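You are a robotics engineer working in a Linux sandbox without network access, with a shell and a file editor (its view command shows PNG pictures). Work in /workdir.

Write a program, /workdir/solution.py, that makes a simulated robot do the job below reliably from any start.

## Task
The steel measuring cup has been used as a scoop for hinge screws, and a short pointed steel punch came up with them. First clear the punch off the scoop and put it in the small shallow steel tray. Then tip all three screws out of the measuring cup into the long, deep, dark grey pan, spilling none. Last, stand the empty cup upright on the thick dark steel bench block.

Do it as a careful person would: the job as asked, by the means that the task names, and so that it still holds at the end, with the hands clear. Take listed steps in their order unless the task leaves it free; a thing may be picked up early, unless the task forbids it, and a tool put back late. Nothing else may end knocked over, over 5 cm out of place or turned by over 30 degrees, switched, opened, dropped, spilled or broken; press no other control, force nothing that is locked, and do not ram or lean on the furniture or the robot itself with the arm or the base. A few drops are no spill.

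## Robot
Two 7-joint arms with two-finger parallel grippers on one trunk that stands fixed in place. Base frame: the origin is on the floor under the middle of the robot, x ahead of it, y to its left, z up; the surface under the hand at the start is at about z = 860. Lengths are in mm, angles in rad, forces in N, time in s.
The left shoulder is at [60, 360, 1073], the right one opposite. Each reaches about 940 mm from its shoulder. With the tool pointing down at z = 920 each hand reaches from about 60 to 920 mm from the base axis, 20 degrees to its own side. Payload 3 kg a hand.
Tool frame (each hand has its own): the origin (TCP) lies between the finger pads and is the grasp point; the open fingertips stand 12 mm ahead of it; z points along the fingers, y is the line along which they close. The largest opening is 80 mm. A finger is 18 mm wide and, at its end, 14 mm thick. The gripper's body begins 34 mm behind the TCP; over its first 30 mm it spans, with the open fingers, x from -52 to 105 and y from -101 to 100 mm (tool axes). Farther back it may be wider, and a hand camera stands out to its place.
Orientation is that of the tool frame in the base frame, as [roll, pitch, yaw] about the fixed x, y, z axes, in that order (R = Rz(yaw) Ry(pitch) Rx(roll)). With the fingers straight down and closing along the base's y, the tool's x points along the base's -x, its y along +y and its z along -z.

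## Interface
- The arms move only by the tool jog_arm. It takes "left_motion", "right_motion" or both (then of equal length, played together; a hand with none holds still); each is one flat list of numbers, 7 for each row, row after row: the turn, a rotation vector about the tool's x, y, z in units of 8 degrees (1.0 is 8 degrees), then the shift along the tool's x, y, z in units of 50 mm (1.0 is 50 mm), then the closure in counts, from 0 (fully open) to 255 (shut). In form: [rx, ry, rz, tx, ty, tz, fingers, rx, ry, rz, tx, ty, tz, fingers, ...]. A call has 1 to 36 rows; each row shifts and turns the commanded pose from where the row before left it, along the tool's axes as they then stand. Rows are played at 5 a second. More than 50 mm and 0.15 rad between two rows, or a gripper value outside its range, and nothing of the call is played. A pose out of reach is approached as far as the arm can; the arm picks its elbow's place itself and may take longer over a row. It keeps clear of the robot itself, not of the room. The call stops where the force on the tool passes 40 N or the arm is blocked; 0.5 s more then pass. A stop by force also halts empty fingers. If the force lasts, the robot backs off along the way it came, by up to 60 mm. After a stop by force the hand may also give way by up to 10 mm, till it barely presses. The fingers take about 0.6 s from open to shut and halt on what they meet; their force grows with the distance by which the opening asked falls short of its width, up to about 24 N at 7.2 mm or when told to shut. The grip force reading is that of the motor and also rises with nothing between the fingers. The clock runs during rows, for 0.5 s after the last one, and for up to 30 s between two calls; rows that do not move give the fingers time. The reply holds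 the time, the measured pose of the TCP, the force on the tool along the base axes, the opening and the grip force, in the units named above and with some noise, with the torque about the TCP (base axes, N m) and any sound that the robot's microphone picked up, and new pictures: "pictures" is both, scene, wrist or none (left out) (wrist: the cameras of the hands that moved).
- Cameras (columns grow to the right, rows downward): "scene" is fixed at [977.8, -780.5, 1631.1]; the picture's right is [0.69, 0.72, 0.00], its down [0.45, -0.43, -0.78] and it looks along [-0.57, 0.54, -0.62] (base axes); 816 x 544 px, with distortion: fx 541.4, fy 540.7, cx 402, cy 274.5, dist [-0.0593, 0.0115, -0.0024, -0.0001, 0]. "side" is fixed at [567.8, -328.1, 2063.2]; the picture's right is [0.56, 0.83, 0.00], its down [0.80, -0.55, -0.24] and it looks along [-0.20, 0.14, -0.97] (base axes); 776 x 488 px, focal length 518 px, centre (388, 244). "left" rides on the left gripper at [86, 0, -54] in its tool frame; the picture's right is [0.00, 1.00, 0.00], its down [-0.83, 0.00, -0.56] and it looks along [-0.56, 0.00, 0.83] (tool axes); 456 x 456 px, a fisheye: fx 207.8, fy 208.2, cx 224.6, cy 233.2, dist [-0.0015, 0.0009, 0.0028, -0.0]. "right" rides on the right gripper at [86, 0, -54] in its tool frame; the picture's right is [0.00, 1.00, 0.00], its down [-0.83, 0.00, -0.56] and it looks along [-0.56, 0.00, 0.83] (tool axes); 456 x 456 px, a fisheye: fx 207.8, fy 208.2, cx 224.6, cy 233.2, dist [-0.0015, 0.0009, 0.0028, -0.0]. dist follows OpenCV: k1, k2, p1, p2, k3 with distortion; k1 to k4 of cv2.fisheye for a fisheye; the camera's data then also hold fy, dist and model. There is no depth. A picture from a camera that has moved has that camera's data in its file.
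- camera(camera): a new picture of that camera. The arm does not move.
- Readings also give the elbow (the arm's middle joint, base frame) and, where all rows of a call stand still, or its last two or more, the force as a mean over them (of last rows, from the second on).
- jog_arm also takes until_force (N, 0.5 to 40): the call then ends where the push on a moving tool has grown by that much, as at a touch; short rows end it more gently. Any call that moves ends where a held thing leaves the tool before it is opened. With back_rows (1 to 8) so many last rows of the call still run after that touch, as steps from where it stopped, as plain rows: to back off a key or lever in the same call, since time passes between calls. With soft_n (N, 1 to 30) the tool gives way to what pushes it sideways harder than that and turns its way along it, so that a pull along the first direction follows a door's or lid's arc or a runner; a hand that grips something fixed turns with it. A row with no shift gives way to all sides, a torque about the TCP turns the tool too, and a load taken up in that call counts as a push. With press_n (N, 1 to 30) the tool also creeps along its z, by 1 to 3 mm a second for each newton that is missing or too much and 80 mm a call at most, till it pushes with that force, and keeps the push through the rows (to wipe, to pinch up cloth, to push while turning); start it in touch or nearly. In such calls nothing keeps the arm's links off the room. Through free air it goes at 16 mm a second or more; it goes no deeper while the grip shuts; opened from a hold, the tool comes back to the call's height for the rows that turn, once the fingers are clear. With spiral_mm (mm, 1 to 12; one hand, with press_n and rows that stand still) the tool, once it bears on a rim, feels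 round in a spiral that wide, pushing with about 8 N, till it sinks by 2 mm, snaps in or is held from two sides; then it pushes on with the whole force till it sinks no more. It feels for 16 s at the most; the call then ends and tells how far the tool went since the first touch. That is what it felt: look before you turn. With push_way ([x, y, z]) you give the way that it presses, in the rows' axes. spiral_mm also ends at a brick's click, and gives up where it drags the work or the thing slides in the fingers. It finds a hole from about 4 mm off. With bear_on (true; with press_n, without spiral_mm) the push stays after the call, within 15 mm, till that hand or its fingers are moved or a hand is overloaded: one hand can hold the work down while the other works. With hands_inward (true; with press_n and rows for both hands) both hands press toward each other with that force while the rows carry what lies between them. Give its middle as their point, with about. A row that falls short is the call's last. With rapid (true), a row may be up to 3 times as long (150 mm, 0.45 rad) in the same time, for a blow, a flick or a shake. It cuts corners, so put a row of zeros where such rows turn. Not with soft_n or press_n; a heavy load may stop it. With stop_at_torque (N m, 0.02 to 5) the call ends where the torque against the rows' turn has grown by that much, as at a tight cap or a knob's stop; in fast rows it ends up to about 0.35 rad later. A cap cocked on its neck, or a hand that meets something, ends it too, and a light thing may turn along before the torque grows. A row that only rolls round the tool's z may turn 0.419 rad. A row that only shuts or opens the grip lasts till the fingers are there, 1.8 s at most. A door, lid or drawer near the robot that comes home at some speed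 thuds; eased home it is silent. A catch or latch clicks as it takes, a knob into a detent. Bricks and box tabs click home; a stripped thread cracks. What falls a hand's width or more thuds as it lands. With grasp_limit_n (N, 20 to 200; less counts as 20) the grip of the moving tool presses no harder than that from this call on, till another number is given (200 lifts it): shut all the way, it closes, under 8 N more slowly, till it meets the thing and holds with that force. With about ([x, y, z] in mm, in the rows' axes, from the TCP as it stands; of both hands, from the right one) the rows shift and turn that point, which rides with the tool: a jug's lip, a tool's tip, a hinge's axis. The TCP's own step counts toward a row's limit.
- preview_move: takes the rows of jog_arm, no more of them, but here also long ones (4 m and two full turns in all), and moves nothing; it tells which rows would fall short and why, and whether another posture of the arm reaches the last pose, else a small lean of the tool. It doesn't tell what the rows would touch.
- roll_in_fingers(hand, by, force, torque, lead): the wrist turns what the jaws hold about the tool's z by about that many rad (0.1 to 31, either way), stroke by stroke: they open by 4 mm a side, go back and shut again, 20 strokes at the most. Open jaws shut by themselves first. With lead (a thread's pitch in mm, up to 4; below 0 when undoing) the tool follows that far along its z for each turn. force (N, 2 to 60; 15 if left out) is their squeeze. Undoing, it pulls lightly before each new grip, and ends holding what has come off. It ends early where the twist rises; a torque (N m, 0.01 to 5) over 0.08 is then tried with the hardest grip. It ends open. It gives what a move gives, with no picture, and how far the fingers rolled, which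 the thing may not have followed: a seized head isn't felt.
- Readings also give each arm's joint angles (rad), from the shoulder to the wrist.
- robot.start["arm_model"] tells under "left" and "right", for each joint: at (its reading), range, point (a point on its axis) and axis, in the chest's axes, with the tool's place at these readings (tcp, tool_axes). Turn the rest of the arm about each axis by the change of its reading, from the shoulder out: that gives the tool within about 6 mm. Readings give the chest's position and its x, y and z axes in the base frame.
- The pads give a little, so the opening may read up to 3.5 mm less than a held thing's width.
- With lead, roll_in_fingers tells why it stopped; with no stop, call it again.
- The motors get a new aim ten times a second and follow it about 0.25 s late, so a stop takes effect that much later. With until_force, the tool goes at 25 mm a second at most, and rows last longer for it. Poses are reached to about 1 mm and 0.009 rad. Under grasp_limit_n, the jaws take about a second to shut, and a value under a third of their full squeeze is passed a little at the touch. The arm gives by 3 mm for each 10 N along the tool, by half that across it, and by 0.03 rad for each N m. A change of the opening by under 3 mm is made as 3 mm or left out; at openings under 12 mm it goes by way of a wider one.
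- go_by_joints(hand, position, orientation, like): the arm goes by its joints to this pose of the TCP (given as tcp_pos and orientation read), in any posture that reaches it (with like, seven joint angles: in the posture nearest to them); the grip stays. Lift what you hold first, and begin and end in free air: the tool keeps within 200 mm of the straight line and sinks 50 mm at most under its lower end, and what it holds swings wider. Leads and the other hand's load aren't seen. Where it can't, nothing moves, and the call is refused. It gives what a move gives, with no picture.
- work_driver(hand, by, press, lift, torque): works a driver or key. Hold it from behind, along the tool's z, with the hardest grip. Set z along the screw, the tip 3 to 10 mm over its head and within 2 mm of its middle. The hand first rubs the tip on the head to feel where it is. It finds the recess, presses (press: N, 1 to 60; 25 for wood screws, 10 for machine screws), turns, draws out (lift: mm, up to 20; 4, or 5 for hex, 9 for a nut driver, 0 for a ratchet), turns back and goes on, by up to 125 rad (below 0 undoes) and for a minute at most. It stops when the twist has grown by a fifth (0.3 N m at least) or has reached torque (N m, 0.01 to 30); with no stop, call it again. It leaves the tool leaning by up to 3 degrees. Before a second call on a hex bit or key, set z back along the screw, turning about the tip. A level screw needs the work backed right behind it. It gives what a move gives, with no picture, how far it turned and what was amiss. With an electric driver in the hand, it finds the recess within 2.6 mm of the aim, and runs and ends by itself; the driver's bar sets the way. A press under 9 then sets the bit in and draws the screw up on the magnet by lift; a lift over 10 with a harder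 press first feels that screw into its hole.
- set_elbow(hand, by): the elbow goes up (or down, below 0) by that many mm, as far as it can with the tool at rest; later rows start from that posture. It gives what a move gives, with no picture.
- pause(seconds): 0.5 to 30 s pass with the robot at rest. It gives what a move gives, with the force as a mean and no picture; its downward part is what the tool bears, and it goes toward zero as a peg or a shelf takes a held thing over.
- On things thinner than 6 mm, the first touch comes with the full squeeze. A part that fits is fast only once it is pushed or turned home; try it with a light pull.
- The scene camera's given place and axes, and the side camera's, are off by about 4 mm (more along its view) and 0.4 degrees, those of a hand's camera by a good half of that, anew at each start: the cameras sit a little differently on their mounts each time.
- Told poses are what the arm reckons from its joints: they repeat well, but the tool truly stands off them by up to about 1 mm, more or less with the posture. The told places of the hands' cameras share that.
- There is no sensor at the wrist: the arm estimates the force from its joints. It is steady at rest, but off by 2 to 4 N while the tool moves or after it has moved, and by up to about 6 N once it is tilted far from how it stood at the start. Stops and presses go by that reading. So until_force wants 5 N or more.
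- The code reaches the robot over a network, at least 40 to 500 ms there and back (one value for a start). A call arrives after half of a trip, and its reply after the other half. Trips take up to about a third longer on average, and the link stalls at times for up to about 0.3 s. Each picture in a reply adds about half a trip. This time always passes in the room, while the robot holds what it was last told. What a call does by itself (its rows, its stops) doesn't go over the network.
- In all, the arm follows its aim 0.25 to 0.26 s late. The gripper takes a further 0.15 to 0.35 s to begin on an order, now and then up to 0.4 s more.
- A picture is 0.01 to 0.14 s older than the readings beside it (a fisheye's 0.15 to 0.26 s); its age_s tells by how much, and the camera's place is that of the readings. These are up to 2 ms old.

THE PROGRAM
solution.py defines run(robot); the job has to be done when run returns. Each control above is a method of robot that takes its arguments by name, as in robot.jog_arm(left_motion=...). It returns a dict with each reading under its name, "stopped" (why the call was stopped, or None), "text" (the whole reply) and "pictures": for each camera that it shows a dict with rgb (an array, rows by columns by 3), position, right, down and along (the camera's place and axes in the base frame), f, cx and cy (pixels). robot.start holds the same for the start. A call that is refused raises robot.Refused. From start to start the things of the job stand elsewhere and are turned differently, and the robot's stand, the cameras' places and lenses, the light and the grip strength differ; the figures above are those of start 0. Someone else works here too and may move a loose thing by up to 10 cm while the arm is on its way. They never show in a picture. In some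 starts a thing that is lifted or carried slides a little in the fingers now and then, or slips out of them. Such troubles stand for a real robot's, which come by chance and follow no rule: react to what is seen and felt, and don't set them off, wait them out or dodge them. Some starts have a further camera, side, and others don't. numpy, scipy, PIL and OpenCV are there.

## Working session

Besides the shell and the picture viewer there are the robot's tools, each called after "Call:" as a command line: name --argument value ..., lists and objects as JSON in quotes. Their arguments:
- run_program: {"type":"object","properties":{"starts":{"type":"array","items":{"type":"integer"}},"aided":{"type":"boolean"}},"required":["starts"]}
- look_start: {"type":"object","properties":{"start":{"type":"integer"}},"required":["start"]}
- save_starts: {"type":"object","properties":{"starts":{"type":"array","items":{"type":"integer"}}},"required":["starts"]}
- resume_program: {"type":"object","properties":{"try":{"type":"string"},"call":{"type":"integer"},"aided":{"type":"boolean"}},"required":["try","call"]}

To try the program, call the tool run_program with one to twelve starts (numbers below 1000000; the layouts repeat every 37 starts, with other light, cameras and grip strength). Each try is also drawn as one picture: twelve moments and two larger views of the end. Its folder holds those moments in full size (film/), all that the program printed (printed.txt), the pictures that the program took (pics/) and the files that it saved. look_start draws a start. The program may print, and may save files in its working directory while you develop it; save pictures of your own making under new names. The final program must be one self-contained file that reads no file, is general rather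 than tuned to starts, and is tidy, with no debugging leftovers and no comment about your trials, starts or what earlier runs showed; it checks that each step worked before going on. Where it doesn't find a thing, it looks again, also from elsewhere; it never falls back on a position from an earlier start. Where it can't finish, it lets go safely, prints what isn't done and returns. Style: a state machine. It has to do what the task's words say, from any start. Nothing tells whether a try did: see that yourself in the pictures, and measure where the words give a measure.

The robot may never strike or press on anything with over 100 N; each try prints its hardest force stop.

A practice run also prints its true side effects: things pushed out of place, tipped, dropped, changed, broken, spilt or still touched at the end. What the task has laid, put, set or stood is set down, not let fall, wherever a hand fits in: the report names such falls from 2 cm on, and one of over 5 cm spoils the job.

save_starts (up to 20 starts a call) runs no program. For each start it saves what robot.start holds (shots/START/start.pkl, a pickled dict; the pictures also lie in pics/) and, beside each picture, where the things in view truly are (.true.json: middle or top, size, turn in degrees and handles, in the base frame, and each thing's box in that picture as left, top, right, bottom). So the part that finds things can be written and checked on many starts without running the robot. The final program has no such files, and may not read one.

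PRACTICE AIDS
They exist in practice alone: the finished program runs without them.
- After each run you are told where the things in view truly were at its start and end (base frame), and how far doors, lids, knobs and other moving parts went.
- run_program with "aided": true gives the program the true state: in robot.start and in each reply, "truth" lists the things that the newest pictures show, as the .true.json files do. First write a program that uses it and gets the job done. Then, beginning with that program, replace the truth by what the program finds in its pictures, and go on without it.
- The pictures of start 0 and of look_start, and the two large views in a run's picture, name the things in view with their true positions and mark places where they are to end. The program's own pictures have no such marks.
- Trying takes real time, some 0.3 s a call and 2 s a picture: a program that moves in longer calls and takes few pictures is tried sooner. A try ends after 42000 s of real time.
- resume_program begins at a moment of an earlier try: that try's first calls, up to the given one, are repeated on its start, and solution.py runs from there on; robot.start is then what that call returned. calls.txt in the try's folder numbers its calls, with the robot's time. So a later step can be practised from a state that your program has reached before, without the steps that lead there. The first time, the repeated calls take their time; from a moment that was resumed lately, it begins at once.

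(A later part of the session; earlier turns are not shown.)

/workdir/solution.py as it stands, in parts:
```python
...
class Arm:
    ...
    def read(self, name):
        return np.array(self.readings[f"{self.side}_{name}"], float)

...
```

View /tmp/a.png

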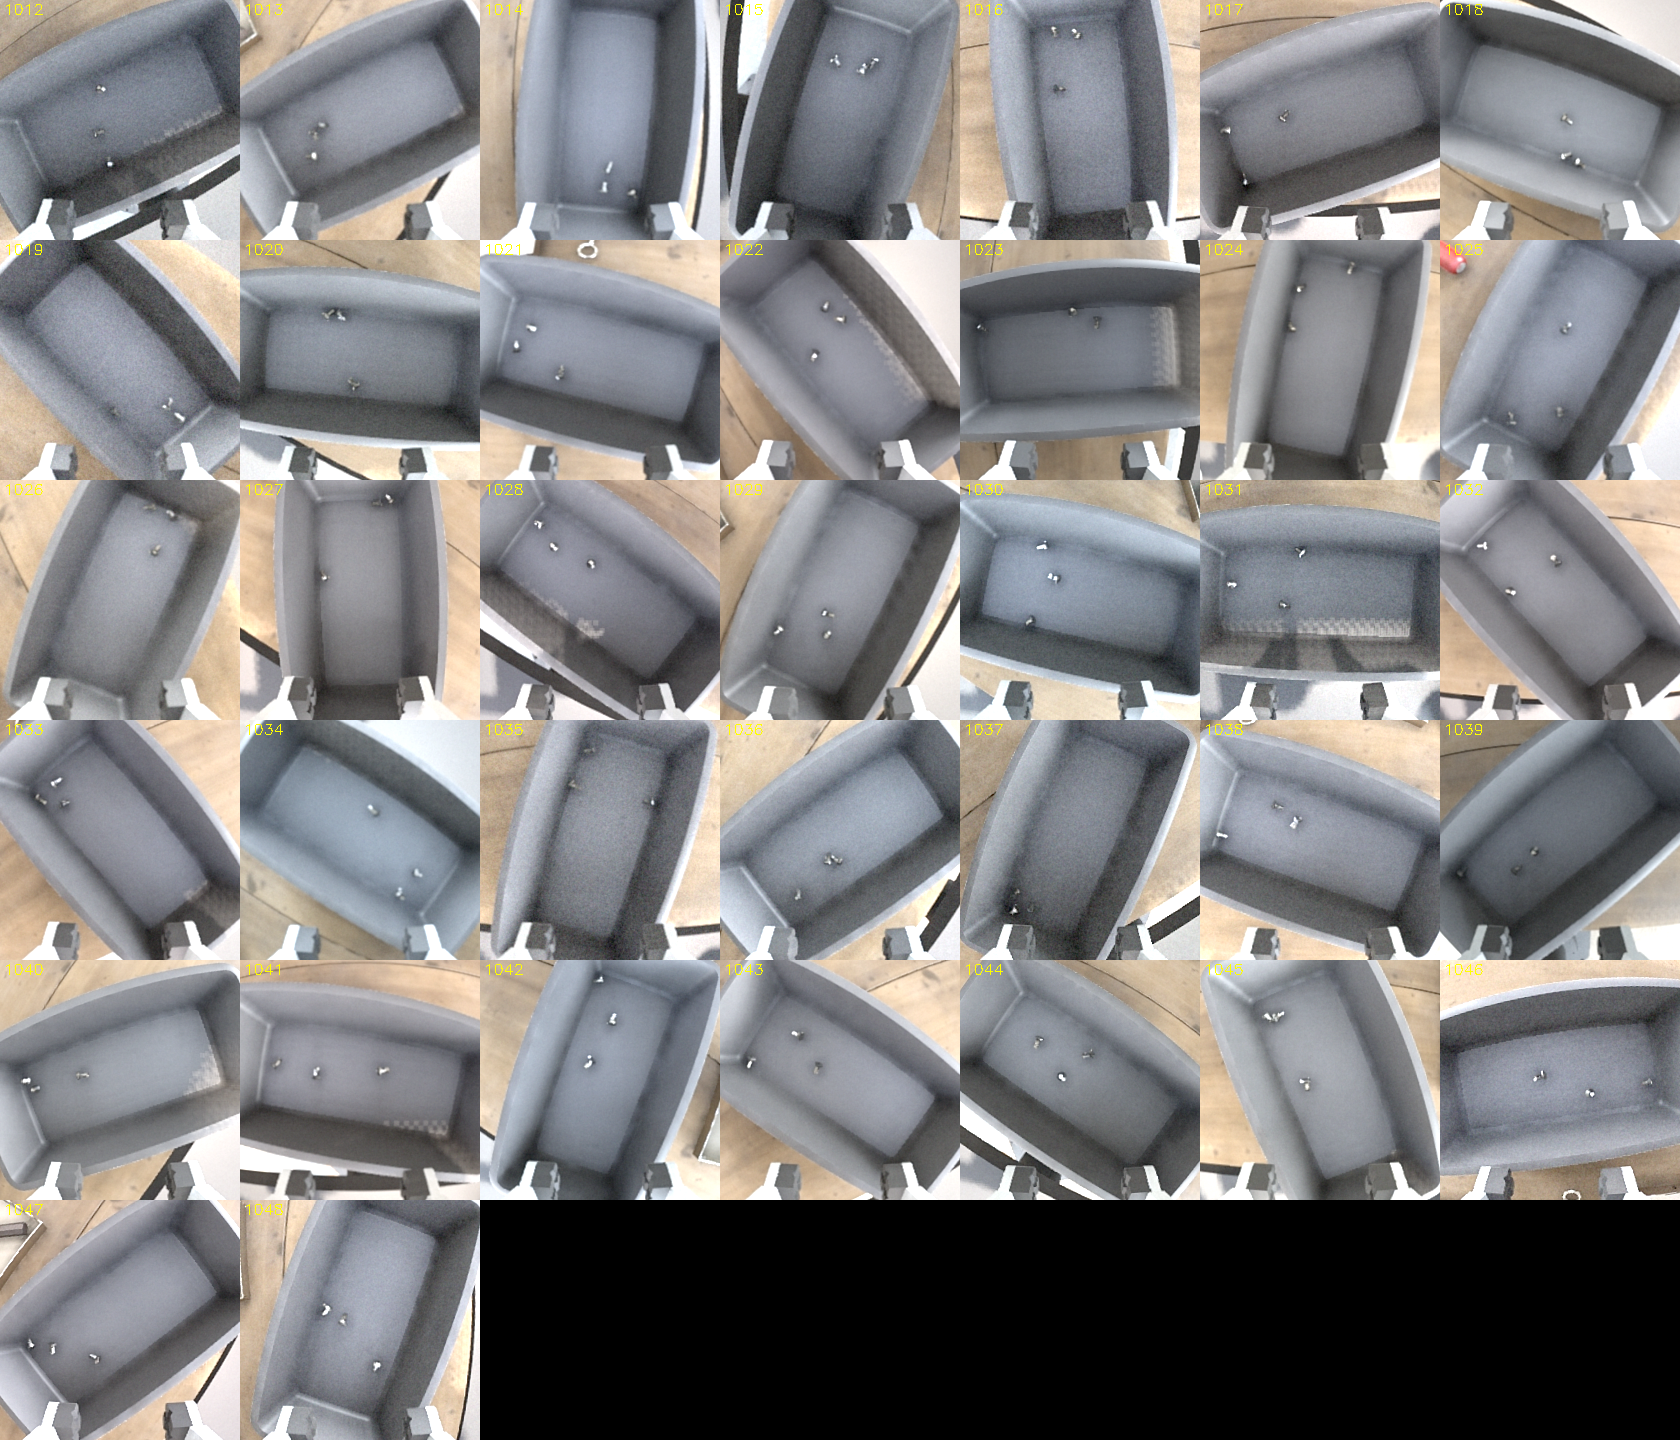

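```bash
cd /workdir && cmp solution.py dev/final_023.py && echo "identical to tested build" && python3 -c "import ast;ast.parse(open('solution.py').read());print('parses')" && wc -l solution.py && grep -nE "open\(|truth|pickle|imwrite|np\.load|np\.save|\.json" solution.py || true
```

```text
identical to tested build
parses
1120 solution.py
```

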